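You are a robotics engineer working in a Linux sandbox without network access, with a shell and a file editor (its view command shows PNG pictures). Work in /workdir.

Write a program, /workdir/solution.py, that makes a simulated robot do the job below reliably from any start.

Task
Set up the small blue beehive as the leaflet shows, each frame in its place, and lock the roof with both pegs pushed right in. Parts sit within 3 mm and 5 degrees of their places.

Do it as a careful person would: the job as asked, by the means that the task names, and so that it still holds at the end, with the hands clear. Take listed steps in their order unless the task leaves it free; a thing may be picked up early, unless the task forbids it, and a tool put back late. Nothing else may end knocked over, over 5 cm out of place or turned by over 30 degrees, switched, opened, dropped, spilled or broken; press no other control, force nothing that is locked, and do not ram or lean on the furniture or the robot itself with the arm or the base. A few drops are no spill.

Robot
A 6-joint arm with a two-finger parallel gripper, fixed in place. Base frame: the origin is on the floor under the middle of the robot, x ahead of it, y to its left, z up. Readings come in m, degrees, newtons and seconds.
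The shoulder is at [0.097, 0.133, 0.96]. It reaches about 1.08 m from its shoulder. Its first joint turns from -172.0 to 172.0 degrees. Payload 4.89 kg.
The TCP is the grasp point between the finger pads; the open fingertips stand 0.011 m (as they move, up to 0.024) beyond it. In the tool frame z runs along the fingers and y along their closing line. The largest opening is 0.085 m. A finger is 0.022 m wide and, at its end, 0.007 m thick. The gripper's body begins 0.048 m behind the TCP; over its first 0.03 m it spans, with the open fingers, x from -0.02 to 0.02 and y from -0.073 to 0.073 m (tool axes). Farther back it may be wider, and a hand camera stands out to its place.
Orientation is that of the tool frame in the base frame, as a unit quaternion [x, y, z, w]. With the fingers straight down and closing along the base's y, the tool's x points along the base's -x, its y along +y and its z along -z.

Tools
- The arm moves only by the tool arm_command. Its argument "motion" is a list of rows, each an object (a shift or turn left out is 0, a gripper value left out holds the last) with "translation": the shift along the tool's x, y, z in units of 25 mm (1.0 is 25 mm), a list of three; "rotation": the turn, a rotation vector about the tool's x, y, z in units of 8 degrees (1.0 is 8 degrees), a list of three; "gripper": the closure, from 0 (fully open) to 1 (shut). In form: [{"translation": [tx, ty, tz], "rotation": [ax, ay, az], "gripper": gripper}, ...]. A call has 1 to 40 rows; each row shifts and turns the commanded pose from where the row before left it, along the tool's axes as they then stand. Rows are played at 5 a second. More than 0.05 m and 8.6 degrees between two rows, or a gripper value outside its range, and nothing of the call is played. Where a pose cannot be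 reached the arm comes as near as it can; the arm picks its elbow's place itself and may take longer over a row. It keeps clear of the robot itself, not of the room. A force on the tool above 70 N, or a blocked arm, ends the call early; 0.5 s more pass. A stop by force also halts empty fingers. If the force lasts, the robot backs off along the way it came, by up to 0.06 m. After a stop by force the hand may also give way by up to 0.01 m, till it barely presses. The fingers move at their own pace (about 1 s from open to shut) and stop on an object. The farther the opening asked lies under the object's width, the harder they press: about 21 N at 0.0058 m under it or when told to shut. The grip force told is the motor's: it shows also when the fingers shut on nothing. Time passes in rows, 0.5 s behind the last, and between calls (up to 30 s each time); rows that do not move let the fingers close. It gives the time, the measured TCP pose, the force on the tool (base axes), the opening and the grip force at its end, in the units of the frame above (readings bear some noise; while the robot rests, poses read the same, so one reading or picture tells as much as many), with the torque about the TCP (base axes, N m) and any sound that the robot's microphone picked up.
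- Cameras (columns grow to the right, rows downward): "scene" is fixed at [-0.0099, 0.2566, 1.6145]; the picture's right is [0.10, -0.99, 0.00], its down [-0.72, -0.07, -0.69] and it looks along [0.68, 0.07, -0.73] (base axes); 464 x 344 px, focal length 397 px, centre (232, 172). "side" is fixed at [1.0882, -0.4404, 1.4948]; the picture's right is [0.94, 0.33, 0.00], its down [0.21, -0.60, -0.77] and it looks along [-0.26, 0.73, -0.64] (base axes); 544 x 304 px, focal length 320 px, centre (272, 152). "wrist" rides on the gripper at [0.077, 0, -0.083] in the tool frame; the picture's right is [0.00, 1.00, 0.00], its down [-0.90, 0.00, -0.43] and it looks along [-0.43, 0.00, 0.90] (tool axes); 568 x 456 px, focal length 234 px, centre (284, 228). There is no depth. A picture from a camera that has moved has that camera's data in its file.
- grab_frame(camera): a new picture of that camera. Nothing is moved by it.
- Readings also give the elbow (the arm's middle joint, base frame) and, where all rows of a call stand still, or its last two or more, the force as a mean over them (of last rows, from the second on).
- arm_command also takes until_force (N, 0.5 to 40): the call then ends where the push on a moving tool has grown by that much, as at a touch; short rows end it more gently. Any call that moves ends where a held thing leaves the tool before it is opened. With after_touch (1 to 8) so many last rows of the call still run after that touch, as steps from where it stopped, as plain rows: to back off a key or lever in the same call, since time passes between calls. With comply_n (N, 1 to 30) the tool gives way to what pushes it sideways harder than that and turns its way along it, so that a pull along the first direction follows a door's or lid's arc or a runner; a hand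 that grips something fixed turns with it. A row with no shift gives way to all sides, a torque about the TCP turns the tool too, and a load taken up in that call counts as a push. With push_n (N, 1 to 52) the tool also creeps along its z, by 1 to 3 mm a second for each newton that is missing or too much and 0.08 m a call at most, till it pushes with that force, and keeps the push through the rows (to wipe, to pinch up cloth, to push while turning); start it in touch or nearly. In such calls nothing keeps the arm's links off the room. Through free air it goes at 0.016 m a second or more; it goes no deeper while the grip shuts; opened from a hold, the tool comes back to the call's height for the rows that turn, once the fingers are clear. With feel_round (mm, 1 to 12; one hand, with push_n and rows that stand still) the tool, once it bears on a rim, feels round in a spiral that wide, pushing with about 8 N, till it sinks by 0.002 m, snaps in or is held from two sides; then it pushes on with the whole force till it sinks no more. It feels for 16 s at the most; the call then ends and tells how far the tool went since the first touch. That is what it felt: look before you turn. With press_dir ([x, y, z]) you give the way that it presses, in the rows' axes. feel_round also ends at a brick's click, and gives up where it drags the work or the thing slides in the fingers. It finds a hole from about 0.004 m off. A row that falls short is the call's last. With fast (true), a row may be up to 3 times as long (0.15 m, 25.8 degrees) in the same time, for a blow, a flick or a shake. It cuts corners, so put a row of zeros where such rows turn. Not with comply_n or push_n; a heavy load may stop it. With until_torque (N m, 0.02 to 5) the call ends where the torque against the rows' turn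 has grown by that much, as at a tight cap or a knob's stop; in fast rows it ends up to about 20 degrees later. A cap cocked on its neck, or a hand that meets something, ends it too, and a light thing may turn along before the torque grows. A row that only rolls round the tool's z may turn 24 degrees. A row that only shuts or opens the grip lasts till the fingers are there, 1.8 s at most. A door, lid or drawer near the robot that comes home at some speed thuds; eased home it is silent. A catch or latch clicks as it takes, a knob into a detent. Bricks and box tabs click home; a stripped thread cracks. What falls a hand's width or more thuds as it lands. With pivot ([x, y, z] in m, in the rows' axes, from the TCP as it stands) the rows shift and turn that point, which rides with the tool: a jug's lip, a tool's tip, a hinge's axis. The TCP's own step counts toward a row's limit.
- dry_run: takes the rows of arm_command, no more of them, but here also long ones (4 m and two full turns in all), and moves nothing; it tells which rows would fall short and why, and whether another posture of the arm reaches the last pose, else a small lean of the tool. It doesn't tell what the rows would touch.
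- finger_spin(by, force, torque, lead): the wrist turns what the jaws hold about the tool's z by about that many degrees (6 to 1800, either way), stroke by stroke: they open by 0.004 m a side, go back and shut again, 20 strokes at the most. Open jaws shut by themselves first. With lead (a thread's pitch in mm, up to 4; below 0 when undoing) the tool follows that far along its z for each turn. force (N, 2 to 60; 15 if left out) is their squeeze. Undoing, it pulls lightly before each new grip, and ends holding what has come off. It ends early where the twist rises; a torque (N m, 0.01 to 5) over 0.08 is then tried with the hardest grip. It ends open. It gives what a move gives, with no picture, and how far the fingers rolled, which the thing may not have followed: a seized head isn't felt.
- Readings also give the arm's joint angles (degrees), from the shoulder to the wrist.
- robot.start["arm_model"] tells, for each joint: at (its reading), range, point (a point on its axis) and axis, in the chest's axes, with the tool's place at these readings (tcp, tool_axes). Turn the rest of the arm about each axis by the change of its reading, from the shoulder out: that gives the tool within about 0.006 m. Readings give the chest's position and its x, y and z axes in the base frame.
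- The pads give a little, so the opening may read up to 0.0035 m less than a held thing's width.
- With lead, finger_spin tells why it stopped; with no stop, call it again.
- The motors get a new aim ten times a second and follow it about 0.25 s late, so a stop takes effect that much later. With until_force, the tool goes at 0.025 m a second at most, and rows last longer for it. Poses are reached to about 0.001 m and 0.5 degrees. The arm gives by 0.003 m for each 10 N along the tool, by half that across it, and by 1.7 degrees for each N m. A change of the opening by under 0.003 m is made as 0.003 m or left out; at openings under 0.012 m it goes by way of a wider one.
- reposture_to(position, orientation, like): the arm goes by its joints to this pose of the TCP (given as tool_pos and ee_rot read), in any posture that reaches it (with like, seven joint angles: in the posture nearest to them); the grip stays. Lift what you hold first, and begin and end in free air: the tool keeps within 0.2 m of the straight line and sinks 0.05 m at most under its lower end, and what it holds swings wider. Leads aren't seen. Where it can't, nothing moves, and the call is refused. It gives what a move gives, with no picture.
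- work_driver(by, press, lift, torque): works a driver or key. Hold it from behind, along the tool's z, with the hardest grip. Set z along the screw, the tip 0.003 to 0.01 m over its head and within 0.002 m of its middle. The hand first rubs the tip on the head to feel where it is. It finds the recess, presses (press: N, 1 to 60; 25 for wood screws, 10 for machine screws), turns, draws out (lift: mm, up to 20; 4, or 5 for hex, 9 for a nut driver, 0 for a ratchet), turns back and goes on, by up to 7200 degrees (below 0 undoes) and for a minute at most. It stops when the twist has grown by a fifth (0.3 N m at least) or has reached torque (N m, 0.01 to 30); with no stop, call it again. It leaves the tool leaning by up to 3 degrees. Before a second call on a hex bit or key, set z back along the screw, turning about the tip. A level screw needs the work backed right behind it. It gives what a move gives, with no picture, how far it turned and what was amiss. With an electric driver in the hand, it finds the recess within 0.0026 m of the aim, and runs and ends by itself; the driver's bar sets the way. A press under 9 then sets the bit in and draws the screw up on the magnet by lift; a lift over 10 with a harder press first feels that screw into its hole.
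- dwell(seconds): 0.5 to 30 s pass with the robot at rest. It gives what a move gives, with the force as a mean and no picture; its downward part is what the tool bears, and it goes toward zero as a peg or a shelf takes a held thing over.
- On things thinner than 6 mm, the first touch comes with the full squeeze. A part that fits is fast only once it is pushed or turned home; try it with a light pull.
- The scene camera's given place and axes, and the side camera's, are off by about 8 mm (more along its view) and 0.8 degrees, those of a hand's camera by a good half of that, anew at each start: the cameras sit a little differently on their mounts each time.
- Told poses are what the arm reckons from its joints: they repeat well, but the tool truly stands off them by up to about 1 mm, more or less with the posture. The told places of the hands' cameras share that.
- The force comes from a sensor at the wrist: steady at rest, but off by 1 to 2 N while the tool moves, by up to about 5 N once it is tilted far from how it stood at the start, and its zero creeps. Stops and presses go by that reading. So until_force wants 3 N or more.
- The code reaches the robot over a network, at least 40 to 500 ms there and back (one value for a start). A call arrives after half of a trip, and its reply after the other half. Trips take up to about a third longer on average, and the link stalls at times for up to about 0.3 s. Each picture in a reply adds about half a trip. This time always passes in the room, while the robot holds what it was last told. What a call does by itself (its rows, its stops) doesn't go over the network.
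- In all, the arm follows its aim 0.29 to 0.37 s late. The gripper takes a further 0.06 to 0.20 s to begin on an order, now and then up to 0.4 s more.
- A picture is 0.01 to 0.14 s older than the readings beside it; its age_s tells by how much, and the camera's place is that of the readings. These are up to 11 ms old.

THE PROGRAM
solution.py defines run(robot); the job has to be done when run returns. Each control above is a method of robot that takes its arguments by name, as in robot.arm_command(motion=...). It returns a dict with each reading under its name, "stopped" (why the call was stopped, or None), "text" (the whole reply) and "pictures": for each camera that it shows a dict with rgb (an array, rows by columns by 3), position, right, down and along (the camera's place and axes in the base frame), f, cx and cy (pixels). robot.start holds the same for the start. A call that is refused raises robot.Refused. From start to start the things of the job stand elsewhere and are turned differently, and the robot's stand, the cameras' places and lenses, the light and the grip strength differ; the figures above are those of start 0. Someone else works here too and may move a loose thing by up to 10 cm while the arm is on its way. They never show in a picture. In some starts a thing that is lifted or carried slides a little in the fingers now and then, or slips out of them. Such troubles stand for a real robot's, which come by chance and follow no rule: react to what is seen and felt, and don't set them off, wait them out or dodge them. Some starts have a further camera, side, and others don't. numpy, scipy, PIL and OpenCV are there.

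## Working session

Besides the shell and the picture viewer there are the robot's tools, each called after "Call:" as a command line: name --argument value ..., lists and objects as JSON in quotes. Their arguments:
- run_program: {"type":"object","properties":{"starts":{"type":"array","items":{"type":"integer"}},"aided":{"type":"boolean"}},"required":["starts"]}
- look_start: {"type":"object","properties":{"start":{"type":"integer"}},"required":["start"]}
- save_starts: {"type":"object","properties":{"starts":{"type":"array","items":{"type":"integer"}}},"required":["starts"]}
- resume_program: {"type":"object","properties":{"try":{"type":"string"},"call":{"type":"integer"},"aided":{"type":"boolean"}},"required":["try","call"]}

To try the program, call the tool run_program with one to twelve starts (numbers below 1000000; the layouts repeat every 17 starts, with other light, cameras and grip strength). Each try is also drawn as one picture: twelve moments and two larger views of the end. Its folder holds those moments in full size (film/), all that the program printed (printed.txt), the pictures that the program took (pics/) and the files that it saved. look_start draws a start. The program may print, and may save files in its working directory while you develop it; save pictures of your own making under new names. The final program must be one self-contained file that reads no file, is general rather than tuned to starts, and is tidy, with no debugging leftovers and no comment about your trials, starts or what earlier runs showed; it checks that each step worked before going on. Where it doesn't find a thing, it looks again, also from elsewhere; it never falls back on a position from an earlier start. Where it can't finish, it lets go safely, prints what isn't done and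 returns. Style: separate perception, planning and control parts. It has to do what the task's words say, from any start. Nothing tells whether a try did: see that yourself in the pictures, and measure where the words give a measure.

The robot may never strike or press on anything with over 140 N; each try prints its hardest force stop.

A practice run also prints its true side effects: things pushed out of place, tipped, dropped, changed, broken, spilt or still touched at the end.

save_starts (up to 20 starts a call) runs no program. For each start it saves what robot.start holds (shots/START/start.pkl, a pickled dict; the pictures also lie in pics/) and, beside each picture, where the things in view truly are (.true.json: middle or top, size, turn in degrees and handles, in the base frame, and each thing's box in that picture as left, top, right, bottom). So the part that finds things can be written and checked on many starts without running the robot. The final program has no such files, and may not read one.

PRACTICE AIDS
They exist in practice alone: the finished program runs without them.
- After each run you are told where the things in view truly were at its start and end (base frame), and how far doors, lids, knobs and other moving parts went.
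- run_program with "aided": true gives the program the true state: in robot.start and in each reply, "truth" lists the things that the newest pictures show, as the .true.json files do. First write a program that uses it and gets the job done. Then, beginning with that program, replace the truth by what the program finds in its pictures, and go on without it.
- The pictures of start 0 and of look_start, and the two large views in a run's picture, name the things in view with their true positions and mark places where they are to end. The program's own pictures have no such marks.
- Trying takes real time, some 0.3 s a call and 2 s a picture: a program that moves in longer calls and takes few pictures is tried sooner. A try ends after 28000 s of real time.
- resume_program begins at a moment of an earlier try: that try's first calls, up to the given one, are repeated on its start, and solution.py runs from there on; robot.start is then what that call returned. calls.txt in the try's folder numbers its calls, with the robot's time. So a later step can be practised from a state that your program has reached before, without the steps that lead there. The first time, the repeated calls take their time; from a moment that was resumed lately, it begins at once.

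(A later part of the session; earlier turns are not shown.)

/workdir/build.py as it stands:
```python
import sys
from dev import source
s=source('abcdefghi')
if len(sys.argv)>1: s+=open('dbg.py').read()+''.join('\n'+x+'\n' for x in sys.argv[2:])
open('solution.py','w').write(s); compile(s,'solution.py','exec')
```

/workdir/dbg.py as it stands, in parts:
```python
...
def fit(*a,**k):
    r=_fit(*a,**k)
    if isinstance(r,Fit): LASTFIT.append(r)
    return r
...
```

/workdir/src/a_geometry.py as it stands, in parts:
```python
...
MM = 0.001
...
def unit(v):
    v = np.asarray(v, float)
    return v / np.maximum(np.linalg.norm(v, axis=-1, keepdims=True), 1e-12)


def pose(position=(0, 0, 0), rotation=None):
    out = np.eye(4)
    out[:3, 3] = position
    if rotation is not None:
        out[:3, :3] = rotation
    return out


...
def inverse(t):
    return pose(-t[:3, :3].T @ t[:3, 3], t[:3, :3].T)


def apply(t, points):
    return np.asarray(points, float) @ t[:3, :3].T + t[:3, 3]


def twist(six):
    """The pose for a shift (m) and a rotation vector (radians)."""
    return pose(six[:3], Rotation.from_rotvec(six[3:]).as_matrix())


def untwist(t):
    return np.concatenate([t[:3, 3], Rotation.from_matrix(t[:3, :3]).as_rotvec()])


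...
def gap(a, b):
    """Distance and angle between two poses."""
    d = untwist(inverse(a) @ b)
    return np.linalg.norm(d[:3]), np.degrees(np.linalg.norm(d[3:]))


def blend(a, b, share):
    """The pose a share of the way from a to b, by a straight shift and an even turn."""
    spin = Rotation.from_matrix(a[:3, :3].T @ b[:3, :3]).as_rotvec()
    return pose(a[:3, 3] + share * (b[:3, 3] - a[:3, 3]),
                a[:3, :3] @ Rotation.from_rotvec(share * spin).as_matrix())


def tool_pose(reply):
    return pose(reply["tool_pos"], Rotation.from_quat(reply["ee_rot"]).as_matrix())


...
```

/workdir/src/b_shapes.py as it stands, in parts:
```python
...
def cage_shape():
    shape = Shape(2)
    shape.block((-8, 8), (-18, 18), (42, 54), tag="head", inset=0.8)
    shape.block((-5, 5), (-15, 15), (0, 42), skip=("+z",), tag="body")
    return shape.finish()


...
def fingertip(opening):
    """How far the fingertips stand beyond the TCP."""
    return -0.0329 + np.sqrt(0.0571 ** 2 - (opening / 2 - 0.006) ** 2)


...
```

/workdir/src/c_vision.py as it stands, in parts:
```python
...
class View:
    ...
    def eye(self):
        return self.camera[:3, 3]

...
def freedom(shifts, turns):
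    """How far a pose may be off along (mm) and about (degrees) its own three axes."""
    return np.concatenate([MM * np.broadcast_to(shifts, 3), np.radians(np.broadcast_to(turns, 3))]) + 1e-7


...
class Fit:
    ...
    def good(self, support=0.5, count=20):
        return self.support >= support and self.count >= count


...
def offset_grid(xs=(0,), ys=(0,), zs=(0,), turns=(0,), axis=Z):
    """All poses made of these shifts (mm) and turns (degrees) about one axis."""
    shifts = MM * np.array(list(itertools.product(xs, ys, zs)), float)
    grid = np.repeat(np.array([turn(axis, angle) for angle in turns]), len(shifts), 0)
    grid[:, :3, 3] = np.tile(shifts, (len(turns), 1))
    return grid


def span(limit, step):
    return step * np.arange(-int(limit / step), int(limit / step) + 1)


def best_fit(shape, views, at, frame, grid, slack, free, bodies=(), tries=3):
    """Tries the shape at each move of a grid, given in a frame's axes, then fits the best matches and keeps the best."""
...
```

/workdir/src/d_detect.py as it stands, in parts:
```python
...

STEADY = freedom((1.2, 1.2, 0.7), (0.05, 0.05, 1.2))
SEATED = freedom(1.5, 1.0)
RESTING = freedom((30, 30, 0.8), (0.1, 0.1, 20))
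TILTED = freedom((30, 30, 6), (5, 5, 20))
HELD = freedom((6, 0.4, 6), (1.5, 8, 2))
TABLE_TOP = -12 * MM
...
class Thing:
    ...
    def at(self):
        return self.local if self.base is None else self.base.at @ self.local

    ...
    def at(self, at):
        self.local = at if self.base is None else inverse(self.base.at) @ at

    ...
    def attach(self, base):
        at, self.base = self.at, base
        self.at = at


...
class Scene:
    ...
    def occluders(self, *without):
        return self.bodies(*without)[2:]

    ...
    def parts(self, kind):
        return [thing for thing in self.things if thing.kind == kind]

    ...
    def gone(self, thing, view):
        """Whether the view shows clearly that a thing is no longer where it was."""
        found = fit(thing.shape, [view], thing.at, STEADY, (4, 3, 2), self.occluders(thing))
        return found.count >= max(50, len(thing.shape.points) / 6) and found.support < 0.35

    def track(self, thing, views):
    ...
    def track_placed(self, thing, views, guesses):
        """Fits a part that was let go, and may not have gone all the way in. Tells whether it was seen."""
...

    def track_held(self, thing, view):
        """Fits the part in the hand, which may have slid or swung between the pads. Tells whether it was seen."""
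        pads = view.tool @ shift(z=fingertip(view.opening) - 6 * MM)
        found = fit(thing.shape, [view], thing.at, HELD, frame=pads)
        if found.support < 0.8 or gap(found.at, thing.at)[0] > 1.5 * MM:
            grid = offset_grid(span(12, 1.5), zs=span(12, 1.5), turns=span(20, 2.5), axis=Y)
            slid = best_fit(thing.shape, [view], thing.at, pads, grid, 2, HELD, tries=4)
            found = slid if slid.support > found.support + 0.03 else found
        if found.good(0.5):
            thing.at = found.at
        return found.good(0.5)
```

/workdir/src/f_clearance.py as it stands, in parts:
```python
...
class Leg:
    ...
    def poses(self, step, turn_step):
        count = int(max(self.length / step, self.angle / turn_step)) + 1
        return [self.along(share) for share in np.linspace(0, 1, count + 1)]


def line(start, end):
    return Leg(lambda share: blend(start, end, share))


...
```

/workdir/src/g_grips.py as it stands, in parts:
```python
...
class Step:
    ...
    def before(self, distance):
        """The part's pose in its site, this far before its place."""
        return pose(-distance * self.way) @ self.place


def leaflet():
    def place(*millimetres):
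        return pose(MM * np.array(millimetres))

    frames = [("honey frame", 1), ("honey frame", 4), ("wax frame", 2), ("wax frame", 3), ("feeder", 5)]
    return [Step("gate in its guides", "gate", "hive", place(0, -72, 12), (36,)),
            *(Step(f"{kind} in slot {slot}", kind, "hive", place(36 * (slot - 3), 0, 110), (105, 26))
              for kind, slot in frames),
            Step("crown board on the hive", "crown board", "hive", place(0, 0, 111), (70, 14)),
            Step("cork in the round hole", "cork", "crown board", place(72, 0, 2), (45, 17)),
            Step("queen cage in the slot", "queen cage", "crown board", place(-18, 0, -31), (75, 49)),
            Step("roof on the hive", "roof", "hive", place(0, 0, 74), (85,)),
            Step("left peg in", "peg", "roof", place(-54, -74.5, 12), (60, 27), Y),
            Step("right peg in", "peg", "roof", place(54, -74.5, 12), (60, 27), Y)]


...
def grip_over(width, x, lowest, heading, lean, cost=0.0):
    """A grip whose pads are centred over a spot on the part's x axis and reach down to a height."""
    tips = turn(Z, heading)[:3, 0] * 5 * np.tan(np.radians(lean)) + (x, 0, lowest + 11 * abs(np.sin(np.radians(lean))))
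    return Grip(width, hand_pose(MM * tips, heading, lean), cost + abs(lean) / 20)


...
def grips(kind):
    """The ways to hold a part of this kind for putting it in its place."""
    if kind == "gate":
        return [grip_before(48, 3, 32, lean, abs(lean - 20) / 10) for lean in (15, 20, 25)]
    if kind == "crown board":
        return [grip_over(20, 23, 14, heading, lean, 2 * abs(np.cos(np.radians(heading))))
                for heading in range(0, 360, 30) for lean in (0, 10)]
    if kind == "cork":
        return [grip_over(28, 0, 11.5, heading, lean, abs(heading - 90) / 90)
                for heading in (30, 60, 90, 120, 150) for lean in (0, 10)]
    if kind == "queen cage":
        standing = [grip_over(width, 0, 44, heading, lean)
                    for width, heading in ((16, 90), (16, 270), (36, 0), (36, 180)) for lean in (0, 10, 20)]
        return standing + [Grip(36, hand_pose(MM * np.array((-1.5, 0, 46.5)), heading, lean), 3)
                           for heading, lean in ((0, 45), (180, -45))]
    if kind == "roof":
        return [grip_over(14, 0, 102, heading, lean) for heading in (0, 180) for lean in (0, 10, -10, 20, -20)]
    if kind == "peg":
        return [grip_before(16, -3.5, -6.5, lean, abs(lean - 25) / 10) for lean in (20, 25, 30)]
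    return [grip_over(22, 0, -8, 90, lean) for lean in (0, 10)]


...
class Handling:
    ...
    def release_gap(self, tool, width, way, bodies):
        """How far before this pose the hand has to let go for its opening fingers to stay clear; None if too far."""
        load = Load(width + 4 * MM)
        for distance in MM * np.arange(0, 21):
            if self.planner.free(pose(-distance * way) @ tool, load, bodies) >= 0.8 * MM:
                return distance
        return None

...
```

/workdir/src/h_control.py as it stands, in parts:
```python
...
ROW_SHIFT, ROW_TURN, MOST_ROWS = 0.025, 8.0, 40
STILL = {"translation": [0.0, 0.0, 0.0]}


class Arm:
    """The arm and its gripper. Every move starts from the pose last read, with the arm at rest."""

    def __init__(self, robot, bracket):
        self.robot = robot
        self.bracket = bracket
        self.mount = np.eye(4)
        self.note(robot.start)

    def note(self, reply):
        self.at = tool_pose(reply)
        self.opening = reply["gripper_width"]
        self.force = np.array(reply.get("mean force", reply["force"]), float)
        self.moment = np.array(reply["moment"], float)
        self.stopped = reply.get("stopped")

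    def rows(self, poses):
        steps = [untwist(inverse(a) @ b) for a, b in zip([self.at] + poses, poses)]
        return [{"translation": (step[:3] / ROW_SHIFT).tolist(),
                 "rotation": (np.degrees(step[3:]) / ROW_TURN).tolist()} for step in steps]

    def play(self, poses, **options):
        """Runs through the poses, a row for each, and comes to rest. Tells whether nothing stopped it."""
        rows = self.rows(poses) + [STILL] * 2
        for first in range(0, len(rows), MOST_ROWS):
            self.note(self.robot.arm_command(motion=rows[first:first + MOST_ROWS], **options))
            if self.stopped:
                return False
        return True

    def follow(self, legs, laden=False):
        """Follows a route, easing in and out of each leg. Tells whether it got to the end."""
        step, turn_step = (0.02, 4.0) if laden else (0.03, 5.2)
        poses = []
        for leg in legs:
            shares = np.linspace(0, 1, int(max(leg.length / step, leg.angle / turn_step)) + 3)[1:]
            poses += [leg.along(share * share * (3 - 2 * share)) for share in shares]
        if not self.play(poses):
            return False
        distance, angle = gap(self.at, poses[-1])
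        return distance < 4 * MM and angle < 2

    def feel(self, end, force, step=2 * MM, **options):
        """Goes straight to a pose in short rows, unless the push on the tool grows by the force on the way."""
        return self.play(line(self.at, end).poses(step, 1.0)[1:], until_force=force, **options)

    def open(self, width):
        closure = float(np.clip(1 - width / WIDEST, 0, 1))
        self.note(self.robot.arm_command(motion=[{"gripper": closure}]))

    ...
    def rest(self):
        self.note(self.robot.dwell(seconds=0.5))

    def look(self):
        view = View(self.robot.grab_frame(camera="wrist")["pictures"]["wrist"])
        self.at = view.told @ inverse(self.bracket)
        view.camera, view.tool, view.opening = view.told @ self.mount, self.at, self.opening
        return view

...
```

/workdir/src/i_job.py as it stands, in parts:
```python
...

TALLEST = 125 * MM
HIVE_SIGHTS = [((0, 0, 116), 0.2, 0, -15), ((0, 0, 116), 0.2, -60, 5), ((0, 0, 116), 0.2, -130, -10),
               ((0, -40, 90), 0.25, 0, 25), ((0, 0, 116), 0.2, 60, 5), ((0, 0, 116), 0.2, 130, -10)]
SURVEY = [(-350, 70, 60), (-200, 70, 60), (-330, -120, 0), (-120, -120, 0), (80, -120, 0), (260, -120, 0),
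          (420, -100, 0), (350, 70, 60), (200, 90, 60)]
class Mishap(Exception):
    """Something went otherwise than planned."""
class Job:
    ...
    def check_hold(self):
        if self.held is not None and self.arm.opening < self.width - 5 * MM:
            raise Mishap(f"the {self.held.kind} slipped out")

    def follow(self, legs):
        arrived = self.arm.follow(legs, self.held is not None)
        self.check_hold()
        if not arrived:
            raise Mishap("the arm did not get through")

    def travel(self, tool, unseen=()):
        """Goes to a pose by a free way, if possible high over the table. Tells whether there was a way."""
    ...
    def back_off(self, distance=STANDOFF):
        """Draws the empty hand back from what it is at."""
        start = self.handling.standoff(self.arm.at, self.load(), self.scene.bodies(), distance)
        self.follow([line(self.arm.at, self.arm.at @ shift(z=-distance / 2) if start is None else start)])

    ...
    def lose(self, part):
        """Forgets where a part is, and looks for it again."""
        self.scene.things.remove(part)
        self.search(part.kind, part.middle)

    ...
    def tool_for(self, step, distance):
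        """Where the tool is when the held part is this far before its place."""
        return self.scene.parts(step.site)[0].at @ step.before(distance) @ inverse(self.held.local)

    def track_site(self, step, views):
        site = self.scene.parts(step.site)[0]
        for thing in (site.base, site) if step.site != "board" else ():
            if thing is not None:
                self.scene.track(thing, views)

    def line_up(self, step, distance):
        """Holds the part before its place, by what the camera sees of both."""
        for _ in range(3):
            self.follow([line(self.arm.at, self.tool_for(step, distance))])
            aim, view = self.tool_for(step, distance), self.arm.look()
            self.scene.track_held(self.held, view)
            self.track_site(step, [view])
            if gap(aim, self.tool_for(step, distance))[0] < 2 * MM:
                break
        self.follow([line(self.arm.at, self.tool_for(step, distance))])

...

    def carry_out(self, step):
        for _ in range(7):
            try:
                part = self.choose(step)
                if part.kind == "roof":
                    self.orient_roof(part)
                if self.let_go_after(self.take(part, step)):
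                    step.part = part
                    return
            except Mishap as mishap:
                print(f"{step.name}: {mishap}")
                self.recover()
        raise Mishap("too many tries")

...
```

```bash
cd /workdir && python - <<'E'
import re
def sub(f,a,b,n=1):
    s=open(f).read(); assert s.count(a)>=1,(f,a); open(f,'w').write(s.replace(a,b) if n==0 else s.replace(a,b,n))
sub('src/b_shapes.py','(42, 54), tag="head"','(40, 54), tag="head"')
sub('src/b_shapes.py','(-15, 15), (0, 42)','(-15, 15), (0, 40)')
sub('src/g_grips.py','place(-18, 0, -31), (75, 49)','place(-18, 0, -29), (75, 47)')
sub('src/g_grips.py','grip_over(width, 0, 44, heading, lean)','grip_over(width, 0, 43, heading, lean)')
sub('src/d_detect.py','''STEADY = freedom((1.2, 1.2, 0.7), (0.05, 0.05, 1.2))
SEATED = freedom(1.5, 1.0)''','''STEADY = freedom((1.2, 1.2, 0.35), (0.05, 0.05, 1.2))
SEATED = freedom(0.6, 0.6)''')
sub('src/d_detect.py','''HELD = freedom((6, 0.4, 6), (1.5, 8, 2))''','''GRIPPED = freedom((0.3, 0.2, 2), (0.3, 2, 0.4))
SLID = freedom((3, 0.4, 6), (1.5, 8, 2))''')
s=open('src/d_detect.py').read()
s=s[:s.index('    def track_held')]+'''    def track_held(self, thing, view):
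        """Fits the part in the hand, which may have slid down or swung between the pads. Tells whether it was seen."""
        side = view.tool[:3, 1]
        ahead = unit(np.cross(side, -Z))
        pads = pose(apply(view.tool, (0, 0, fingertip(view.opening) - 6 * MM)),
                    np.column_stack([ahead, side, np.cross(ahead, side)]))
        bodies = self.occluders(thing)
        found = fit(thing.shape, [view], thing.at, GRIPPED, bodies=bodies, frame=pads)
        if found.support < 0.9:
            grid = offset_grid(span(12, 1.5), zs=span(15, 1.5), turns=span(20, 2.5), axis=Y)
            for free, near in ((GRIPPED, grid[grid[:, 0, 3] == 0]), (SLID, grid)):
                slid = best_fit(thing.shape, [view], thing.at, pads, near, 2, free, bodies)
                found = slid if slid.good(found.support + 0.1) else found
        if found.good(0.5):
            thing.at = found.at
        return found.good(0.5)
'''
s=s.replace('''        found = fit(thing.shape, [view], thing.at, STEADY, (4, 3, 2), self.occluders(thing))
        return found.count >= max(50, len(thing.shape.points) / 6) and found.support < 0.35''','''        found = fit(thing.shape, [view], thing.at, STEADY, (4, 3, 2), self.occluders(thing))
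        return (found.count >= max(50, len(thing.shape.points) / 6) and found.support < 0.3
                and unit(view.eye - thing.middle)[2] > 0.6)''')
open('src/d_detect.py','w').write(s)

s=open('src/h_control.py').read()
a=s.index('class Arm:'); b=s.index('    def follow')
s=s[:a]+'''class Arm:
    """The arm and its gripper. Rows count from the pose last asked for, the aim, which the tool stands a little off."""

    def __init__(self, robot, bracket):
        self.robot = robot
        self.bracket = bracket
        self.mount = np.eye(4)
        self.aim = tool_pose(robot.start)
        self.note(robot.start)

    def note(self, reply):
        self.at = tool_pose(reply)
        self.opening = reply["gripper_width"]
        self.force = np.array(reply["force"], float)
        self.moment = np.array(reply["moment"], float)
        self.stopped = reply.get("stopped")

    def play(self, poses, **options):
        """Runs through the poses, a row for each, and comes to rest. Tells whether nothing stopped it."""
        path = [self.aim, *poses]
        steps = [untwist(inverse(a) @ b) for a, b in zip(path, poses)]
        rows = [{"translation": (step[:3] / ROW_SHIFT).tolist(), "rotation": (np.degrees(step[3:]) / ROW_TURN).tolist()}
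                for step in steps] + [STILL] * 2
        for first in range(0, len(rows), MOST_ROWS):
            self.note(self.robot.arm_command(motion=rows[first:first + MOST_ROWS], **options))
            if self.stopped:
                break
        self.aim = poses[-1]
        if self.stopped:
            self.aim = min((blend(a, b, share) for a, b in zip(path, poses) for share in np.linspace(0, 1, 6)),
                           key=lambda tool: gap(tool, self.at)[0])
        self.aim = self.at @ twist(np.clip(untwist(inverse(self.at) @ self.aim), -AIM_SLACK, AIM_SLACK))
        return not self.stopped

'''+s[b:]
s=s.replace('STILL = {','AIM_SLACK = freedom(0.7, 0.35)\nSTILL = {')
s=s.replace('line(self.at, end).poses(step, 1.0)','line(self.aim, end).poses(step, 1.0)')
open('src/h_control.py','w').write(s)

s=open('src/i_job.py').read()
a=s.index('    def line_up'); b=s.index('    def carry_out')
s=s[:a]+'''    def watch(self, step):
        """Looks at the held part and at the thing that is to take it."""
        view = self.arm.look()
        self.scene.track_held(self.held, view)
        self.track_site(step, [view])

    def line_up(self, step, distance):
        """Holds the part before its place, by what the camera sees of both."""
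        for _ in range(3):
            aim = self.tool_for(step, distance)
            if gap(self.arm.aim, aim)[0] > 1 * MM:
                self.follow([line(self.arm.at, aim)])
            self.watch(step)
            if gap(aim, self.tool_for(step, distance))[0] < 2 * MM:
                break

    def put_in(self, step):
        """Brings the held part into its place, as far as the fingers can go with it."""
        if not self.travel(self.tool_for(step, step.stops[0])):
            raise Mishap(f"there is no way for the {step.kind}")
        for distance in step.stops[:-1]:
            self.line_up(step, distance)
        way = self.scene.parts(step.site)[0].at[:3, :3] @ step.way
        for ahead, aside in NUDGES:
            self.line_up(step, step.stops[-1])
            side = self.arm.at[:3, 1]
            nudge = pose(MM * (ahead * np.cross(side, way) + aside * side))
            early = self.handling.release_gap(self.tool_for(step, 0), self.width, way, self.scene.bodies(self.held))
            if early is None:
                break
            self.follow([line(self.arm.at, nudge @ self.tool_for(step, step.stops[-1]))])
            self.arm.feel(nudge @ self.tool_for(step, early or -2.5 * MM), 4, 1.5 * MM)
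            self.check_hold()
            self.watch(step)
            if (self.tool_for(step, early) - self.arm.at)[:3, 3] @ way < 2.2 * MM:
                return
        self.follow([line(self.arm.at, self.tool_for(step, step.stops[0]))])
        raise Mishap(f"the {step.kind} does not go in")

    def let_go(self, step):
        """Lets go of the part in its place, draws back, and tells whether the part sits there."""
        part, site = self.held, self.scene.parts(step.site)[0]
        self.arm.open(self.width + 4 * MM)
        self.held = None
        part.attach(site)
        part.local = step.place
        self.back_off()
        views = [self.arm.look()]
        self.track_site(step, views)
        seen = self.scene.track_placed(part, views, [site.at @ step.before(MM * short) for short in (0, 4, 8, 14)])
        distance = np.linalg.norm(part.middle - apply(site.at @ step.place, part.shape.middle))
        angle = gap(part.local, step.place)[1]
        if seen and distance < 2.6 * MM and angle < 4.5 and step.site != "board":
            return True
        part.attach(None)
        if not seen:
            self.lose(part)
        return False

    # ---------------------------------------------------------------- the whole

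    def recover(self):
        """Empties the hand after a mishap."""
        part, self.held = self.held, None
        if part is not None:
            part.attach(None)
            self.arm.open(self.width + 4 * MM)
            self.back_off()
            self.lose(part)

'''+s[b:]
s=s.replace('SURVEY = [','NUDGES = [(0, 0), (0, 0), (1, 0), (-1, 0), (0, 1), (0, -1), (2, 0), (-2, 0)]\nSURVEY = [')
s=s.replace("range(7):\n            try:","range(TRIES):\n            try:").replace("TALLEST = 125 * MM","TRIES = 3\nTALLEST = 125 * MM")
open('src/i_job.py','w').write(s)
E
python build.py d VERBOSE=True; python g1.py 2>&1 | tail -22 | cut -c1-250
```

```text
 0 | gate 0.1 | hone 3.0 | hone 0.0 | wax  0.6 | wax  0.6 | feed 3.0 | crow 0.0 | cork 0.0 | quee 0.6 stage-87,0,z0.1 w30 3.7 | roof 0.6 | peg 0.1 | peg 1.7 5.0s
 1 | gate 0.1 | hone 3.0 | hone 0.0 | wax  0.6 | wax  0.6 | feed 3.0 | crow 0.0 | cork 0.0 | quee 0.0 stage-27,0,z0.1 w36 3.8 | roof 1.4 | peg 0.0 stage72,-90,z1.0 w16 0.1 | peg 0.8 9.2s
 2 | gate 0.1 | hone 3.0 | hone 0.0 | wax  0.6 | wax  0.6 | feed 3.0 | crow 0.0 | cork 0.0 | quee 0.0 | roof 0.9 | peg 0.0 stage72,-90,z1.0 w16 0.1 | peg 0.3 4.0s
 3 | gate 0.1 | hone 3.0 | hone 0.0 | wax  0.6 | wax  0.6 | feed 3.0 | crow 0.0 | cork 0.0 | quee 0.0 | roof 0.1 | peg 0.7 | peg 0.1 1.4s
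 4 | gate 0.1 | hone 3.0 | hone 0.0 | wax  0.6 | wax  0.6 | feed 3.0 | crow 0.0 | cork 0.0 | quee 0.6 | roof 1.1 | peg 0.0 stage12,-90,z1.0 w16 0.1 | peg 1.1 4.3s
 5 | gate 0.1 | hone 3.0 | hone 0.0 | wax  0.6 | wax  0.6 | feed 3.0 | crow 1.1 | cork 0.0 | quee 0.0 | roof 1.5 | peg 3.3 stage72,-90,z1.0 w16 0.1 | peg 0.1 8.2s
 6 | gate 0.1 | hone 3.0 | hone 0.0 | wax  0.6 | wax  0.6 | feed 3.0 | crow 1.0 | cork 0.0 | quee 0.0 | roof 0.4 | peg 0.0 stage72,-90,z1.0 w16 0.1 | peg 0.1 3.7s
 7 | gate 0.1 | hone 3.0 | hone 0.0 | wax  0.6 | wax  0.6 | feed 3.0 | crow 0.0 | cork 0.0 | quee 0.0 | roof 0.2 | peg 0.1 | peg 0.1 1.4s
 8 | gate 0.1 | hone 3.0 | hone 0.0 | wax  0.6 | wax  0.6 | feed 3.0 | crow 0.0 | cork 0.0 | quee 0.0 | roof 0.1 | peg 0.1 | peg 1.1 1.4s
 9 | gate 0.1 | hone 3.0 | hone 0.0 | wax  0.6 | wax  0.6 | feed 3.0 | crow 0.0 | cork 0.0 | quee 0.1 | roof 1.5 | peg 2.0 | peg 0.5 stage72,-90,z1.0 w16 0.1 5.3s
10 | gate 0.1 | hone 3.0 | hone 0.0 | wax  0.6 | wax  0.6 | feed 3.0 | crow 0.0 | cork 0.0 | quee 0.0 | roof 0.1 | peg 0.1 | peg 0.0 stage72,-90,z1.0 w16 0.1 5.2s
11 | gate 0.1 | hone 3.0 | hone 0.0 | wax  0.6 | wax  0.6 | feed 3.0 | crow 1.5 | cork 0.0 | quee 7.6 | roof 1.4 | peg 0.2 | peg 0.1 1.3s
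12 | gate 0.1 | hone 3.0 | hone 0.0 | wax  0.6 | wax  0.6 | feed 3.0 | crow 0.0 | cork 0.0 | quee 0.0 | roof 0.1 | peg 0.7 | peg 0.1 1.4s
13 | gate 0.1 | hone 3.0 | hone 0.0 | wax  0.6 | wax  0.6 | feed 3.0 | crow 0.7 | cork 0.0 | quee 0.0 | roof 0.3 | peg 0.1 | peg 0.1 1.4s
14 | gate 0.1 | hone 3.0 | hone 0.0 | wax  0.6 | wax  0.6 | feed 3.0 | crow 0.0 | cork 0.0 | quee 0.1 | roof 0.8 | peg 0.1 | peg 0.1 1.4s
15 | gate 0.1 | hone 3.0 | hone 0.0 | wax  0.6 | wax  0.6 | feed 3.0 | crow 0.0 | cork 0.0 | quee 0.0 | roof 0.9 | peg 2.2 | peg 0.2 1.5s
16 | gate 0.1 | hone 3.0 | hone 0.0 | wax  0.6 | wax  0.6 | feed 3.0 | crow 0.0 | cork 0.0 | quee 0.0 | roof 5.3 | peg 0.0 stage72,-90,z1.0 w16 0.1 | peg 0.1 6.9s
```

Call:
run_program --starts '[3,10,0,16]' --aided true

```text
start 3: the program ran to its end; ended at 574 s after 304 calls; force stops 0; side effects: none; picture: runs/012_start3/film.png
truly, at the start (base frame, m): red-marked honey frame middle [0.36, 0.552, 0.806], turned -45.0 degrees; pale wax frame middle [0.457, 0.455, 0.806], turned -45.0 degrees; pale wax frame middle [0.327, 0.585, 0.806], turned -45.0 degrees; red-marked honey frame middle [0.425, 0.487, 0.806], turned -45.0 degrees; frame feeder middle [0.392, 0.52, 0.806], turned -45.0 degrees; entrance gate middle [0.677, -0.006, 0.778], turned -45.0 degrees; crown board middle [0.272, 0.392, 0.766], turned -45.0 degrees; queen cage middle [0.692, -0.125, 0.779], turned -104.0 degrees; cork bung middle [0.584, 0.01, 0.763], turned 77.0 degrees; hive roof middle [0.842, 0.156, 0.811], turned 88.0 degrees; roof peg middle [0.535, 0.142, 0.76], turned 29.0 degrees; roof peg middle [0.579, 0.063, 0.76], turned -45.0 degrees; hive body middle [0.554, 0.292, 0.81], turned -45.0 degrees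; hive board middle [0.527, 0.265, 0.791], turned -45.0 degrees
truly, at the end (base frame, m): red-marked honey frame middle [0.587, 0.274, 0.819], turned -42.0 degrees; pale wax frame middle [0.534, 0.323, 0.819], turned -42.0 degrees; pale wax frame middle [0.56, 0.299, 0.819], turned -42.0 degrees; red-marked honey frame middle [0.507, 0.347, 0.819], turned -42.0 degrees; frame feeder middle [0.614, 0.25, 0.819], turned -42.0 degrees; entrance gate middle [0.512, 0.246, 0.79], turned -42.0 degrees; crown board middle [0.56, 0.298, 0.877], turned -42.0 degrees; queen cage middle [0.547, 0.311, 0.861], turned -42.0 degrees; cork bung middle [0.613, 0.25, 0.876], turned 131.0 degrees; hive roof middle [0.558, 0.298, 0.886], turned -42.0 degrees; roof peg middle [0.498, 0.138, 0.76], turned 45.0 degrees; roof peg middle [0.579, 0.063, 0.76], turned -45.0 degrees; hive body middle [0.549, 0.286, 0.81], turned -42.0 degrees; hive board middle [0.527, 0.265, 0.791], turned -45.0 degrees
left peg in: the arm did not get through
gave up: too many tries
not done: left peg in, right peg in
steps done 10 real 440s cpu 35s

start 10: the program ran to its end; ended at 316 s after 175 calls; force stops 0; side effects: none; picture: runs/012_start10/film.png
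truly, at the start (base frame, m): red-marked honey frame middle [0.289, 0.623, 0.806], turned -45.0 degrees; pale wax frame middle [0.387, 0.525, 0.806], turned -45.0 degrees; pale wax frame middle [0.257, 0.656, 0.806], turned -45.0 degrees; red-marked honey frame middle [0.354, 0.558, 0.806], turned -45.0 degrees; frame feeder middle [0.322, 0.59, 0.806], turned -45.0 degrees; entrance gate middle [0.607, 0.065, 0.778], turned -45.0 degrees; crown board middle [0.201, 0.463, 0.766], turned -45.0 degrees; queen cage middle [0.719, 0.015, 0.779], turned -131.0 degrees; cork bung middle [0.617, 0.139, 0.763], turned -95.0 degrees; hive roof middle [0.752, 0.219, 0.811], turned -62.0 degrees; roof peg middle [0.459, 0.2, 0.76], turned -137.0 degrees; roof peg middle [0.552, 0.187, 0.76], turned 144.0 degrees; hive body middle [0.483, 0.363, 0.81], turned -45.0 degrees; hive board middle [0.456, 0.336, 0.791], turned -45.0 degrees
truly, at the end (base frame, m): red-marked honey frame middle [0.522, 0.349, 0.819], turned -45.0 degrees; pale wax frame middle [0.469, 0.4, 0.819], turned -45.0 degrees; pale wax frame middle [0.495, 0.375, 0.819], turned -45.0 degrees; red-marked honey frame middle [0.444, 0.425, 0.819], turned -45.0 degrees; frame feeder middle [0.545, 0.325, 0.819], turned -45.0 degrees; entrance gate middle [0.445, 0.324, 0.79], turned -46.0 degrees; crown board middle [0.201, 0.463, 0.766], turned -45.0 degrees; queen cage middle [0.719, 0.015, 0.779], turned -131.0 degrees; cork bung middle [0.617, 0.139, 0.763], turned -95.0 degrees; hive roof middle [0.752, 0.219, 0.811], turned -62.0 degrees; roof peg middle [0.459, 0.2, 0.76], turned -137.0 degrees; roof peg middle [0.552, 0.187, 0.76], turned 144.0 degrees; hive body middle [0.483, 0.363, 0.81],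 turned -45.0 degrees; hive board middle [0.456, 0.336, 0.791], turned -45.0 degrees
feeder in slot 5: the fingers met something at the feeder
feeder in slot 5: the hand cannot get at the feeder
gave up: too many tries
not done: feeder in slot 5, crown board on the hive, cork in the round hole, queen cage in the slot, roof on the hive, left peg in, right peg in
steps done 5 real 260s cpu 24s

start 0: the program ran to its end; ended at 474 s after 229 calls; force stops 0; side effects: none; picture: runs/012_start0/film.png
truly, at the start (base frame, m): red-marked honey frame middle [0.501, 0.623, 0.806], turned -45.0 degrees; pale wax frame middle [0.599, 0.525, 0.806], turned -45.0 degrees; pale wax frame middle [0.469, 0.656, 0.806], turned -45.0 degrees; red-marked honey frame middle [0.566, 0.558, 0.806], turned -45.0 degrees; frame feeder middle [0.534, 0.591, 0.806], turned -45.0 degrees; entrance gate middle [0.819, 0.065, 0.778], turned -45.0 degrees; crown board middle [0.414, 0.463, 0.766], turned -45.0 degrees; queen cage middle [1.015, 0.016, 0.747], turned 150.0 degrees; cork bung middle [0.79, 0.028, 0.763], turned 105.0 degrees; hive roof middle [0.914, 0.248, 0.811], turned 51.0 degrees; roof peg middle [0.62, 0.25, 0.76], turned -121.0 degrees; roof peg middle [0.651, 0.18, 0.76], turned 79.0 degrees
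truly, at the end (base frame, m): red-marked honey frame middle [0.733, 0.349, 0.819], turned -45.0 degrees; pale wax frame middle [0.682, 0.4, 0.819], turned -45.0 degrees; pale wax frame middle [0.707, 0.374, 0.819], turned -45.0 degrees; red-marked honey frame middle [0.655, 0.426, 0.819], turned -45.0 degrees; frame feeder middle [0.758, 0.324, 0.819], turned -45.0 degrees; entrance gate middle [0.657, 0.324, 0.79], turned -45.0 degrees; crown board middle [0.709, 0.375, 0.877], turned -45.0 degrees; queen cage middle [0.695, 0.387, 0.861], turned 135.0 degrees; cork bung middle [0.76, 0.323, 0.876], turned 111.0 degrees; hive roof middle [0.914, 0.248, 0.811], turned 51.0 degrees; roof peg middle [0.62, 0.25, 0.76], turned -121.0 degrees; roof peg middle [0.651, 0.18, 0.76], turned 79.0 degrees; hive body middle [0.695, 0.363, 0.81], turned -45.0 degrees; hive board middle [0.668, 0.336, 0.791], turned -45.0 degrees
roof on the hive: the front of the roof was not seen
roof on the hive: the front of the roof was not seen
roof on the hive: the front of the roof was not seen
gave up: too many tries
not done: roof on the hive, left peg in, right peg in
steps done 9 real 360s cpu 31s

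start 16: the program ran to its end; ended at 176 s after 77 calls; force stops 0; side effects: none; picture: runs/012_start16/film.png
truly, at the start (base frame, m): red-marked honey frame middle [0.537, 0.588, 0.806], turned -45.0 degrees; pale wax frame middle [0.634, 0.49, 0.806], turned -45.0 degrees; pale wax frame middle [0.504, 0.62, 0.806], turned -45.0 degrees; red-marked honey frame middle [0.602, 0.523, 0.806], turned -45.0 degrees; frame feeder middle [0.569, 0.555, 0.806], turned -45.0 degrees; entrance gate middle [0.854, 0.03, 0.778], turned -45.0 degrees; crown board middle [0.449, 0.428, 0.766], turned -45.0 degrees; queen cage middle [0.888, -0.103, 0.779], turned -73.0 degrees; cork bung middle [0.779, 0.027, 0.763], turned -102.0 degrees; hive roof middle [0.989, 0.147, 0.811], turned 86.0 degrees; roof peg middle [0.67, 0.19, 0.76], turned 161.0 degrees; roof peg middle [0.73, 0.064, 0.76], turned -36.0 degrees
truly, at the end (base frame, m): red-marked honey frame middle [0.537, 0.588, 0.806], turned -45.0 degrees; pale wax frame middle [0.634, 0.49, 0.806], turned -45.0 degrees; pale wax frame middle [0.504, 0.62, 0.806], turned -45.0 degrees; red-marked honey frame middle [0.602, 0.523, 0.806], turned -45.0 degrees; frame feeder middle [0.569, 0.555, 0.806], turned -45.0 degrees; entrance gate middle [0.708, 0.276, 0.79], turned -42.0 degrees; crown board middle [0.449, 0.428, 0.766], turned -45.0 degrees; queen cage middle [0.888, -0.103, 0.779], turned -73.0 degrees; cork bung middle [0.779, 0.027, 0.763], turned -102.0 degrees; hive roof middle [0.989, 0.147, 0.811], turned 86.0 degrees; roof peg middle [0.67, 0.19, 0.76], turned 161.0 degrees; roof peg middle [0.73, 0.064, 0.76], turned -36.0 degrees; hive body middle [0.744, 0.318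, 0.81], turned -41.0 degrees; hive board middle [0.704, 0.301, 0.791], turned -45.0 degrees
gate in its guides: the grip on the gate failed
gate in its guides: the grip on the gate failed
gave up: too many tries
not done: gate in its guides, honey frame in slot 1, honey frame in slot 4, wax frame in slot 2, wax frame in slot 3, feeder in slot 5, crown board on the hive, cork in the round hole, queen cage in the slot, roof on the hive, left peg in, right peg in
steps done 0 real 136s cpu 20s
```

```bash
ls /workdir/runs | tail -4
```

```text
012_start0
012_start10
012_start16
012_start3
```

```bash
cd /workdir && grep -v "follow True" runs/012_start16/log.txt | cut -c1-260 | sed 's/the force on the tool changed by as much as was asked; the commanded pose now lies on the row.s line, as far along as the tool got//' | tail -60
```

```text
   found [('roof', '[310.8 36.6 0.8 0.1 0.0 131.1]'), ('crown board', '[-270.3 -144.7 -0.3 -0.0 0.0 -0.1]'), ('feeder', '[-275.1 30.1 97.2 0.0 -0.0 -0.1]'), ('honey frame', '[-229.0 30.2 97.5 -0.0 0.0 0.1]'), ('honey frame', '[-320.8 30.5 96.9 -0.0 -0.0 179.9]
== gate in its guides #32 t=73
   plan gate in its guides cost 0.1 w48 open62 at [297.9 -141.0 -0.1 -0.0 0.0 -0.2]
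   track gate v[16] True d=[-0.3 0.4 0.1 -0.0 0.0 0.0] 1.00/86
   #37 feel True left=[-1.3 0.9 -0.1 -0.2 0.2 -0.2] F=[-0.4  0.6  0.9] M=[-0.14 -0.01  0.  ]
   track gate v[17] True d=[0.1 0.0 -0.2 -0.0 0.0 -0.2] 1.00/86
   #39 feel True left=[-0.5 0.2 0.0 -0.1 0.2 -0.0] F=[-0.4  0.4  0.5] M=[-0.09 -0.04  0.  ]
   track gate v[18] True d=[-0.5 0.1 -0.1 -0.0 -0.0 -0.3] 0.98/86
   #41 shut 47.9
   #42 feel True left=[-0.4 0.6 -0.1 0.0 0.0 0.0] F=[-0.2  0.7 -0.2] M=[-0.12 -0.03 -0.02]
   track_held gate v19 True d=[-0.4 -1.0 -0.2 -1.5 0.1 0.3] 1.00/79
   track hive v[19] True d=[-0.2 0.2 -0.1 0.0 -0.0 0.0] 0.91/467
   #46 stopped=stopped in row 27:  F=[-0.5 -0.1  0.5] M=[-0.15  0.03 -0.03] w=0.0479 {}
   #46 feel False left=[0.8 0.6 2.2 0.1 0.0 0.2] F=[-0.5 -0.1  0.5] M=[-0.15  0.03 -0.03]
   track_held gate v20 True d=[-0.1 -0.9 -0.1 -1.3 -0.1 0.2] 1.00/53
   track hive v[20] True d=[0.0 -0.2 0.2 -0.0 0.0 0.0] 0.92/250
   track hive v[21] True d=[0.0 -0.0 0.1 0.0 -0.0 0.0] 0.82/493
   track_placed gate v[21] True d=[0.4 0.5 5.3 -0.6 0.2 -0.1] 0.78/82 0.83/88 0.80/88 0.47/94
   let_go False off=[0.4 0.5 5.3 -0.6 0.2 -0.1]
   plan gate in its guides cost 0.1 w48 open62 at [0.3 -71.5 17.5 -0.6 0.1 -0.0]
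   track gate v[22] True d=[0.1 0.7 0.2 -0.0 -0.0 0.5] 0.85/65
   #55 feel True left=[0.4 0.4 -0.2 -0.2 -0.3 0.1] F=[-0.3  0.4  0.3] M=[-0.09 -0.04  0.01]
   track gate v[23] True d=[-1.8 -8.3 -1.6 0.0 -0.0 -1.9] 0.58/86 0.40/94 0.48/108 0.71/108
   #57 feel True left=[-0.1 1.4 -0.0 0.0 -0.2 0.3] F=[-0.1  0.5  0.3] M=[-0.09  0.02  0.02]
   track gate v[24] True d=[1.5 6.7 -3.8 -0.0 -0.0 2.0] 0.70/108 1.00/82 1.00/82 1.00/82
   #59 shut 0.0
!! gate in its guides: the grip on the gate failed
   plan gate in its guides cost 0.1 w48 open62 at [0.3 -72.5 12.4 -0.6 0.1 0.6]
   track gate v[25] True d=[13.1 -10.2 5.0 -7.4 0.2 2.5] 0.23/64 0.48/85 0.48/85 0.48/86 0.75/108
   plan gate in its guides cost 0.0 w48 open62 at [13.5 -82.5 17.5 -8.0 0.3 3.1]
   track gate v[26] True d=[1.1 1.1 0.3 -0.0 -0.0 0.3] 0.73/108
   #69 feel True left=[0.1 -0.4 1.2 -0.2 0.1 0.2] F=[-0.2  0.4  0.5] M=[-0.09  0.    0.03]
   track gate v[27] True d=[8.0 -3.3 -0.2 0.0 -0.0 0.0] 0.61/108 0.80/92 0.48/90 0.80/92
   #71 feel True left=[0.3 0.4 0.1 -0.3 0.1 0.2] F=[-0.6  0.1  0.4] M=[-0.06 -0.05  0.01]
   track gate v[28] True d=[0.4 0.1 0.0 0.0 -0.0 0.1] 0.69/108 0.42/95 0.54/100 0.69/108
   #73 shut 0.0
!! gate in its guides: the grip on the gate failed
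!! gave up: too many tries
!! not done: gate in its guides, honey frame in slot 1, honey frame in slot 4, wax frame in slot 2, wax frame in slot 3, feeder in slot 5, crown board on the hive, cork in the round hole, queen cage in the slot, roof on the hive, left peg in, right peg in
```

```bash
cd /workdir && cat > lg.sh <<'E'
#!/bin/bash
# usage: lg.sh run from-pattern [n]
sed -n "/$2/,\$p" runs/$1/log.txt | grep -v "follow True" | sed 's/the force on the tool changed by as much as was asked; the commanded pose now lies on the row.s line, as far along as the tool got//; s/-0\.0/0/g; s/ 0\.0/ 0/g;s/\[0\.0/[0/g' | cut -c1-${4:-200} | head -${3:-60}
E
chmod +x lg.sh; ./lg.sh 012_start3 "== roof" 90; ./lg.sh 012_start10 "== feeder"
```

```text
== roof on the hive #214 t=401
   track roof v[79] True d=[-0.3 1.3 0.5 0 0 0.1] 0.97/271
   plan roof on the hive cost 0.1 w14 open28 at [299.0 90.0 1.0 0 -0.1 132.9]
   track roof v[80] True d=[0.1 -1.5 -0.2 0 0 -0.1] 0.80/218
   #221 feel True left=[1.2 0.2 1.3 0 -0.4 0] F=[-0.2  0.9  0.1] M=[-0.13 02  01]
   track roof v[81] True d=[0.4 0.2 -0.4 0.5 -0.5 -0.2] 0.63/169 0.64/169 0.65/169 0.66/169 0.81/170
   #223 feel True left=[0.8 0.3 0.9 -0.3 -0.4 0.1] F=[-0.1  0.4  0.2] M=[06 01  02]
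   track roof v[82] True d=[-0.2 -0.2 -0.1 0 0 0] 0.81/169
   #225 shut 16.1
   #226 feel True left=[-0.1 0.5 1.1 0.2 0 0] F=[-0.1  0.  -3.8] M=[01 01  0.  ]
   track_held roof v83 True d=[0.1 -0.7 0 -0.2 0 0] 0.92/167
   track hive v[83] None d=[0 0 0 0 0 0] 00/0
   #232 stopped=stopped in row 17:  F=[-1.5  1.  -2. ] M=[-0.21 -0.19  0.  ] w=0.0161 {}
   #232 feel False left=[0 -0.7 4.6 0 0 -0.3] F=[-1.5  1.  -2. ] M=[-0.21 -0.19  0.  ]
   track_held roof v84 True d=[0.1 0 0 0.1 -0.1 0] 0.90/166
   track hive v[84] None d=[0 0 0 0 0 0] 00/0
   track hive v[85] None d=[0 0 0 0 0 0] 00/0
   track_placed roof v[85] True d=[0.6 1.2 1.1 0.2 -0.5 -0.3] 0.88/217 0.88/217 0.56/217 0.38/216
   let_go True off=[0.6 1.2 1.1 0.2 -0.5 -0.3]
!! done: roof on the hive
== left peg in #236 t=453
   plan left peg in cost 0.7 w16 open30 at [92.3 -135.9 7.8 0 0 75.4]
   track peg v[86] True d=[-0.2 -0.8 -0.1 0 0 -1.3] 0.83/92
   #242 feel True left=[-0.6 -0.1 0.2 -0.1 -0.2 -0.1] F=[-1.7  0.1  0.1] M=[04 -0.23 06]
   track peg v[87] True d=[0 0.8 0.2 0 0 -0.6] 0.92/79
   #244 feel True left=[-1.0 -0.6 -0.1 0 -0.2 0.1] F=[-1.5  0.  -0.2] M=[ 0.   -0.2  06]
   track peg v[88] True d=[-0.1 -0.2 0 0 0 -0.3] 0.89/80
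   #246 shut 16.1
   #247 feel True left=[0 0 -0.5 0 0 0] F=[-1.3  0.4 -0.6] M=[04 -0.16 05]
   track_held peg v89 True d=[0 0 -0.6 0.5 0 0] 0.95/37
   track hive v[89] True d=[0.5 0.3 -0.1 0 0 -0.3] 0.95/204
   track roof v[89] True d=[0.2 -0.7 -0.3 0 0 -0.3] 0.90/91
   track_held peg v90 True d=[0 0.1 0.2 0.5 0 0] 0.82/39 0.57/42 0.82/39 0.86/37 0.75/65 0.80/40 0.86/42
   track hive v[90] True d=[-0.2 -0.1 -0.2 0 0 0] 0.95/242
   track roof v[90] True d=[-0.6 -0.5 -0.1 0 0 0.5] 0.86/88
   #253 stopped=stopped in row 22:  F=[-1.2  0.5 -0.2] M=[-0.1  -0.16 06] w=0.0161 {}
   #253 feel False left=[-0.8 0.2 -1.0 0 0 0.2] F=[-1.2  0.5 -0.2] M=[-0.1  -0.16 06]
   track_held peg v91 False d=[0 0 0 0 0 0] 1.00/18
   track hive v[91] True d=[0 0 -0.2 0 0 0] 0.97/236
   track roof v[91] True d=[-0.2 1.1 0.2 0 0 -0.6] 0.80/74
   track hive v[92] True d=[-0.2 0 -0.1 0 0 0.1] 0.72/236
   track roof v[92] True d=[0.7 0 0.2 0 0 0] 0.86/189
   track_placed peg v[92] True d=[0.7 -1.9 -1.8 0.4 -0.1 0.4] 0.88/73 0.88/73 0.84/73 0.42/85
   let_go False off=[0.7 -1.9 -1.8 0.4 -0.1 0.4]
   plan left peg in cost 0.1 w16 open30 at [-53.5 -74.8 84.4 0.6 -0.6 -0.3]
   track peg v[93] True d=[-0.1 -0.5 -0.1 0 0 0.3] 0.88/73
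   #262 feel True left=[-1.0 0.8 0.4 0 0 0.1] F=[-0.1  1.  -0.1] M=[-0.14 04 04]
   track peg v[94] True d=[-0.1 -0.7 0.1 0 0 0.1] 0.88/73
   #264 feel True left=[-0.5 0.9 0 0.2 0 0.3] F=[-0.1  1.5 -0.3] M=[-0.2  06 05]
   track peg v[95] True d=[0 -0.3 0.1 0 0 0.2] 0.88/73
   #266 shut 16.1
   #267 feel True left=[-1.0 0.7 -2.7 0 -0.5 0] F=[  1.2   1.5 -10.8] M=[-0.36  03 -0.12]
   track_held peg v96 True d=[0 0 -1.2 -0.7 0 0] 0.62/34 0.44/45 0.70/30 0.45/42 0.67/46 0.62/73 0.66/44
   track hive v[96] True d=[0.6 -7.9 0.2 0 0 2.6] 0.42/214 0.84/267 0.84/267 0.84/267
   track roof v[96] True d=[-0.7 -2.2 -0.6 0 0 -0.2] 0.79/99
   track_held peg v97 True d=[0 -0.2 -1.5 -3.0 0 0] 0.67/30 0.38/48 0.67/30 0.72/29 0.70/61 0.70/70 0.75/72
   track hive v[97] True d=[0 0.2 0.1 0 0 -0.1] 0.92/222
   track roof v[97] True d=[-0.2 -0.4 0.1 0 0 0.1] 0.79/100
   track_held peg v98 True d=[-0.5 9.6 -3.6 5.7 0.7 3.0] 0.70/30 0.79/39 0.69/29 0.42/31 0.88/49 0.78/40 0.76/55
   track hive v[98] True d=[-0.2 -0.2 -0.3 0 0 0.1] 0.96/240
   track roof v[98] True d=[-0.5 -0.4 -0.1 0 0 0.2] 0.85/101
   track_held peg v99 True d=[0.2 0.1 0.1 0.7 0 -0.4] 0.69/49 0.71/58 0.70/56 0.82/56 0.79/56 0.84/58 0.69/64
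   track hive v[99] True d=[0.1 0 0.2 0 0 0] 0.94/237
   track roof v[99] True d=[0 -0.2 0.2 0 0 0.1] 0.89/106
   #278 feel True left=[-0.1 -0.3 -0.6 0.2 -0.3 0.3] F=[-1.7 -0.5 -3.7] M=[-0.13 03 02]
   track_held peg v100 True d=[-0.6 -12.5 10.6 1.3 0.6 -0.9] 0.62/34 0.88/34 0.59/34 0.69/42 0.74/43 1.00/31 0.90/42
   track hive v[100] True d=[-0.1 0 -0.2 0 0 0] 0.98/235
   track roof v[100] True d=[-0.5 2.3 0.8 0 0 -0.1] 0.90/82
   #280 follow False left=[3.2 0.8 2.7 -0.2 1.3 0.3]
!! left peg in: the arm did not get through
   found [('peg', '[-51.5 -172.7 8.0 0 0 -165.8]')] missing []
   plan staging cost 0 w16 open30 at [-51.5 -172.7 8.0 0 0 -165.8]
   track peg v[102] True d=[-0.2 1.4 0 0 0 0.4] 0.84/116
   #289 feel True left=[-0.3 -0.8 -0.5 0.3 -0.3 0] F=[-0.5  0.8  0.7] M=[-0.12 08  02]
   track peg v[103] True d=[0.1 -0.1 -0.1 0 0 0] 0.86/116
   #291 feel True left=[-0.4 -0.6 -0.5 0.3 -0.2 -0.1] F=[-0.9  0.6  0.3] M=[09 -0.12  01]
   track peg v[104] True d=[-0.1 0 -0.1 0 0 0.2] 0.86/116
   #293 shut 16.1
   #294 feel True left=[-0.6 -1.3 -0.3 0 0 0] F=[-0.9  0.6 -0.7] M=[09 -0.14  0.  ]
   track_held peg v105 True d=[-0.1 -0.1 0.2 1.8 0 0.1] 0.83/70 0.84/70 0.80/70 0.74/70 0.90/70 0.90/70 0.87/70
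   #298 stopped=stopped in row 19:  F=[-0.9  0.5  0.2] M=[07 -0.12  01] w=0.0161 {}
   #298 feel False left=[0.8 -0.7 3.5 0 0.1 0] F=[-0.9  0.5  0.2] M=[07 -0.12  01]
   track_held peg v106 True d=[-0.2 -2.3 -4.3 -6.8 -0.2 0.2] 0.74/70 0.83/70 0.80/66 0.69/70 0.92/66 0.92/66 0.92/66
   track_placed peg v[107] True d=[0.7 -0.4 0.1 -0.2 -0.1 -0.3] 0.84/116 0.78/116 0.76/116 0.43/116
   let_go False off=[0.7 -0.4 0.1 -0.2 -0.1 -0.3]
!! gave up: too many tries
!! not done: left peg in, right peg in
== feeder in slot 5 #140 t=259
   plan feeder in slot 5 cost 3.0 w22 open36 at [-275.2 30.2 97.1 0 0 -0.1]
   track feeder v[54] True d=[0.1 -0.9 0.2 0 0 0.1] 1.00/98
   #145 feel True left=[0.5 0.6 -0.6 0 -0.2 -0.3] F=[ 0.1  0.2 -0.2] M=[01  01  0.  ]
   track feeder v[55] True d=[-0.1 0.5 -0.4 0 0 0] 1.00/98
   #147 shut 22.1
   #148 feel True left=[-0.1 0.1 -1.0 0 0 0] F=[ 0.4  0.  -1.3] M=[ 01  06 02]
   track_held feeder v56 True d=[0 0.4 -7.6 -2.9 0.3 -0.4] 0.88/80 0.88/80 0.93/80 0.98/89 0.84/81 0.84/81 0.88/90
   track hive v[56] True d=[0.2 0.2 0.1 0 0 0] 0.86/523
   track_held feeder v57 True d=[-0.2 0.2 -0.7 0.1 0.2 -0.2] 0.90/90
   track hive v[57] True d=[0 -0.2 0.1 0 0 0] 0.92/542
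   track_held feeder v58 True d=[0.3 -0.4 1.4 -1.3 -0.1 0.2] 0.90/80
   track hive v[58] True d=[-0.3 -0.3 0 0 0 0] 0.83/498
   #156 feel True left=[0.1 -0.3 0.2 -0.1 -0.4 -0.1] F=[ 0.3  0.4 -0.7] M=[05  04 01]
   track_held feeder v59 True d=[-0.5 -0.6 6.6 3.6 0.1 0.4] 0.88/78 0.99/81 0.90/78 0.99/81 1.00/80 0.91/78 1.00/80
   track hive v[59] True d=[0 0.1 0 0 0 0] 0.86/474
   track_held feeder v60 True d=[-0.1 -0.2 0.3 0.1 0 0.1] 0.97/80
   track hive v[60] True d=[0.1 -0.2 0.5 0 0 0] 0.87/389
   #161 feel True left=[0.1 0.5 0 -0.3 0.1 0.1] F=[ 0.5  0.1 -0.6] M=[ 0.    06 01]
   track_held feeder v61 True d=[0 0 0 -0.2 0 0] 1.00/81
   track hive v[61] True d=[0 0.3 -0.4 0 0 0] 0.84/361
   track hive v[62] True d=[0.2 0.2 0.1 0 0 0] 0.90/579
   track_placed feeder v[62] True d=[0.3 0.4 14.3 0 0.2 -0.1] 0.57/102 0.67/102 0.91/102 0.98/102
   let_go False off=[0.3 0.4 14.3 0 0.2 -0.1]
   plan feeder in slot 5 cost 3.0 w22 open36 at [72.5 0.5 124.3 0 0.1 -0.1]
   track feeder v[63] True d=[-0.2 -0.2 0 0 0 -0.2] 0.98/102
   #170 feel True left=[0.3 0.3 0.3 0.2 -0.2 0.2] F=[ 0.   0.1 -0.5] M=[01  01  0.  ]
   track feeder v[64] True d=[-0.2 -0.4 -6.5 3.3 -0.1 0.1] 0.55/102 0.58/99 0.57/94 0.62/94 0.96/102
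   #172 stopped=stopped in row 3:  F=[0.3 0.1 0.6] M=[01  04  0.  ] w=0.0361 {}
   #172 feel False left=[1.3 0.7 6.0 0 -1.8 0.1] F=[0.3 0.1 0.6] M=[01  04  0.  ]
!! feeder in slot 5: the fingers met something at the feeder
   plan None
!! feeder in slot 5: the hand cannot get at the feeder
!! gave up: too many tries
!! not done: feeder in slot 5, crown board on the hive, cork in the round hole, queen cage in the slot, roof on the hive, left peg in, right peg in
```

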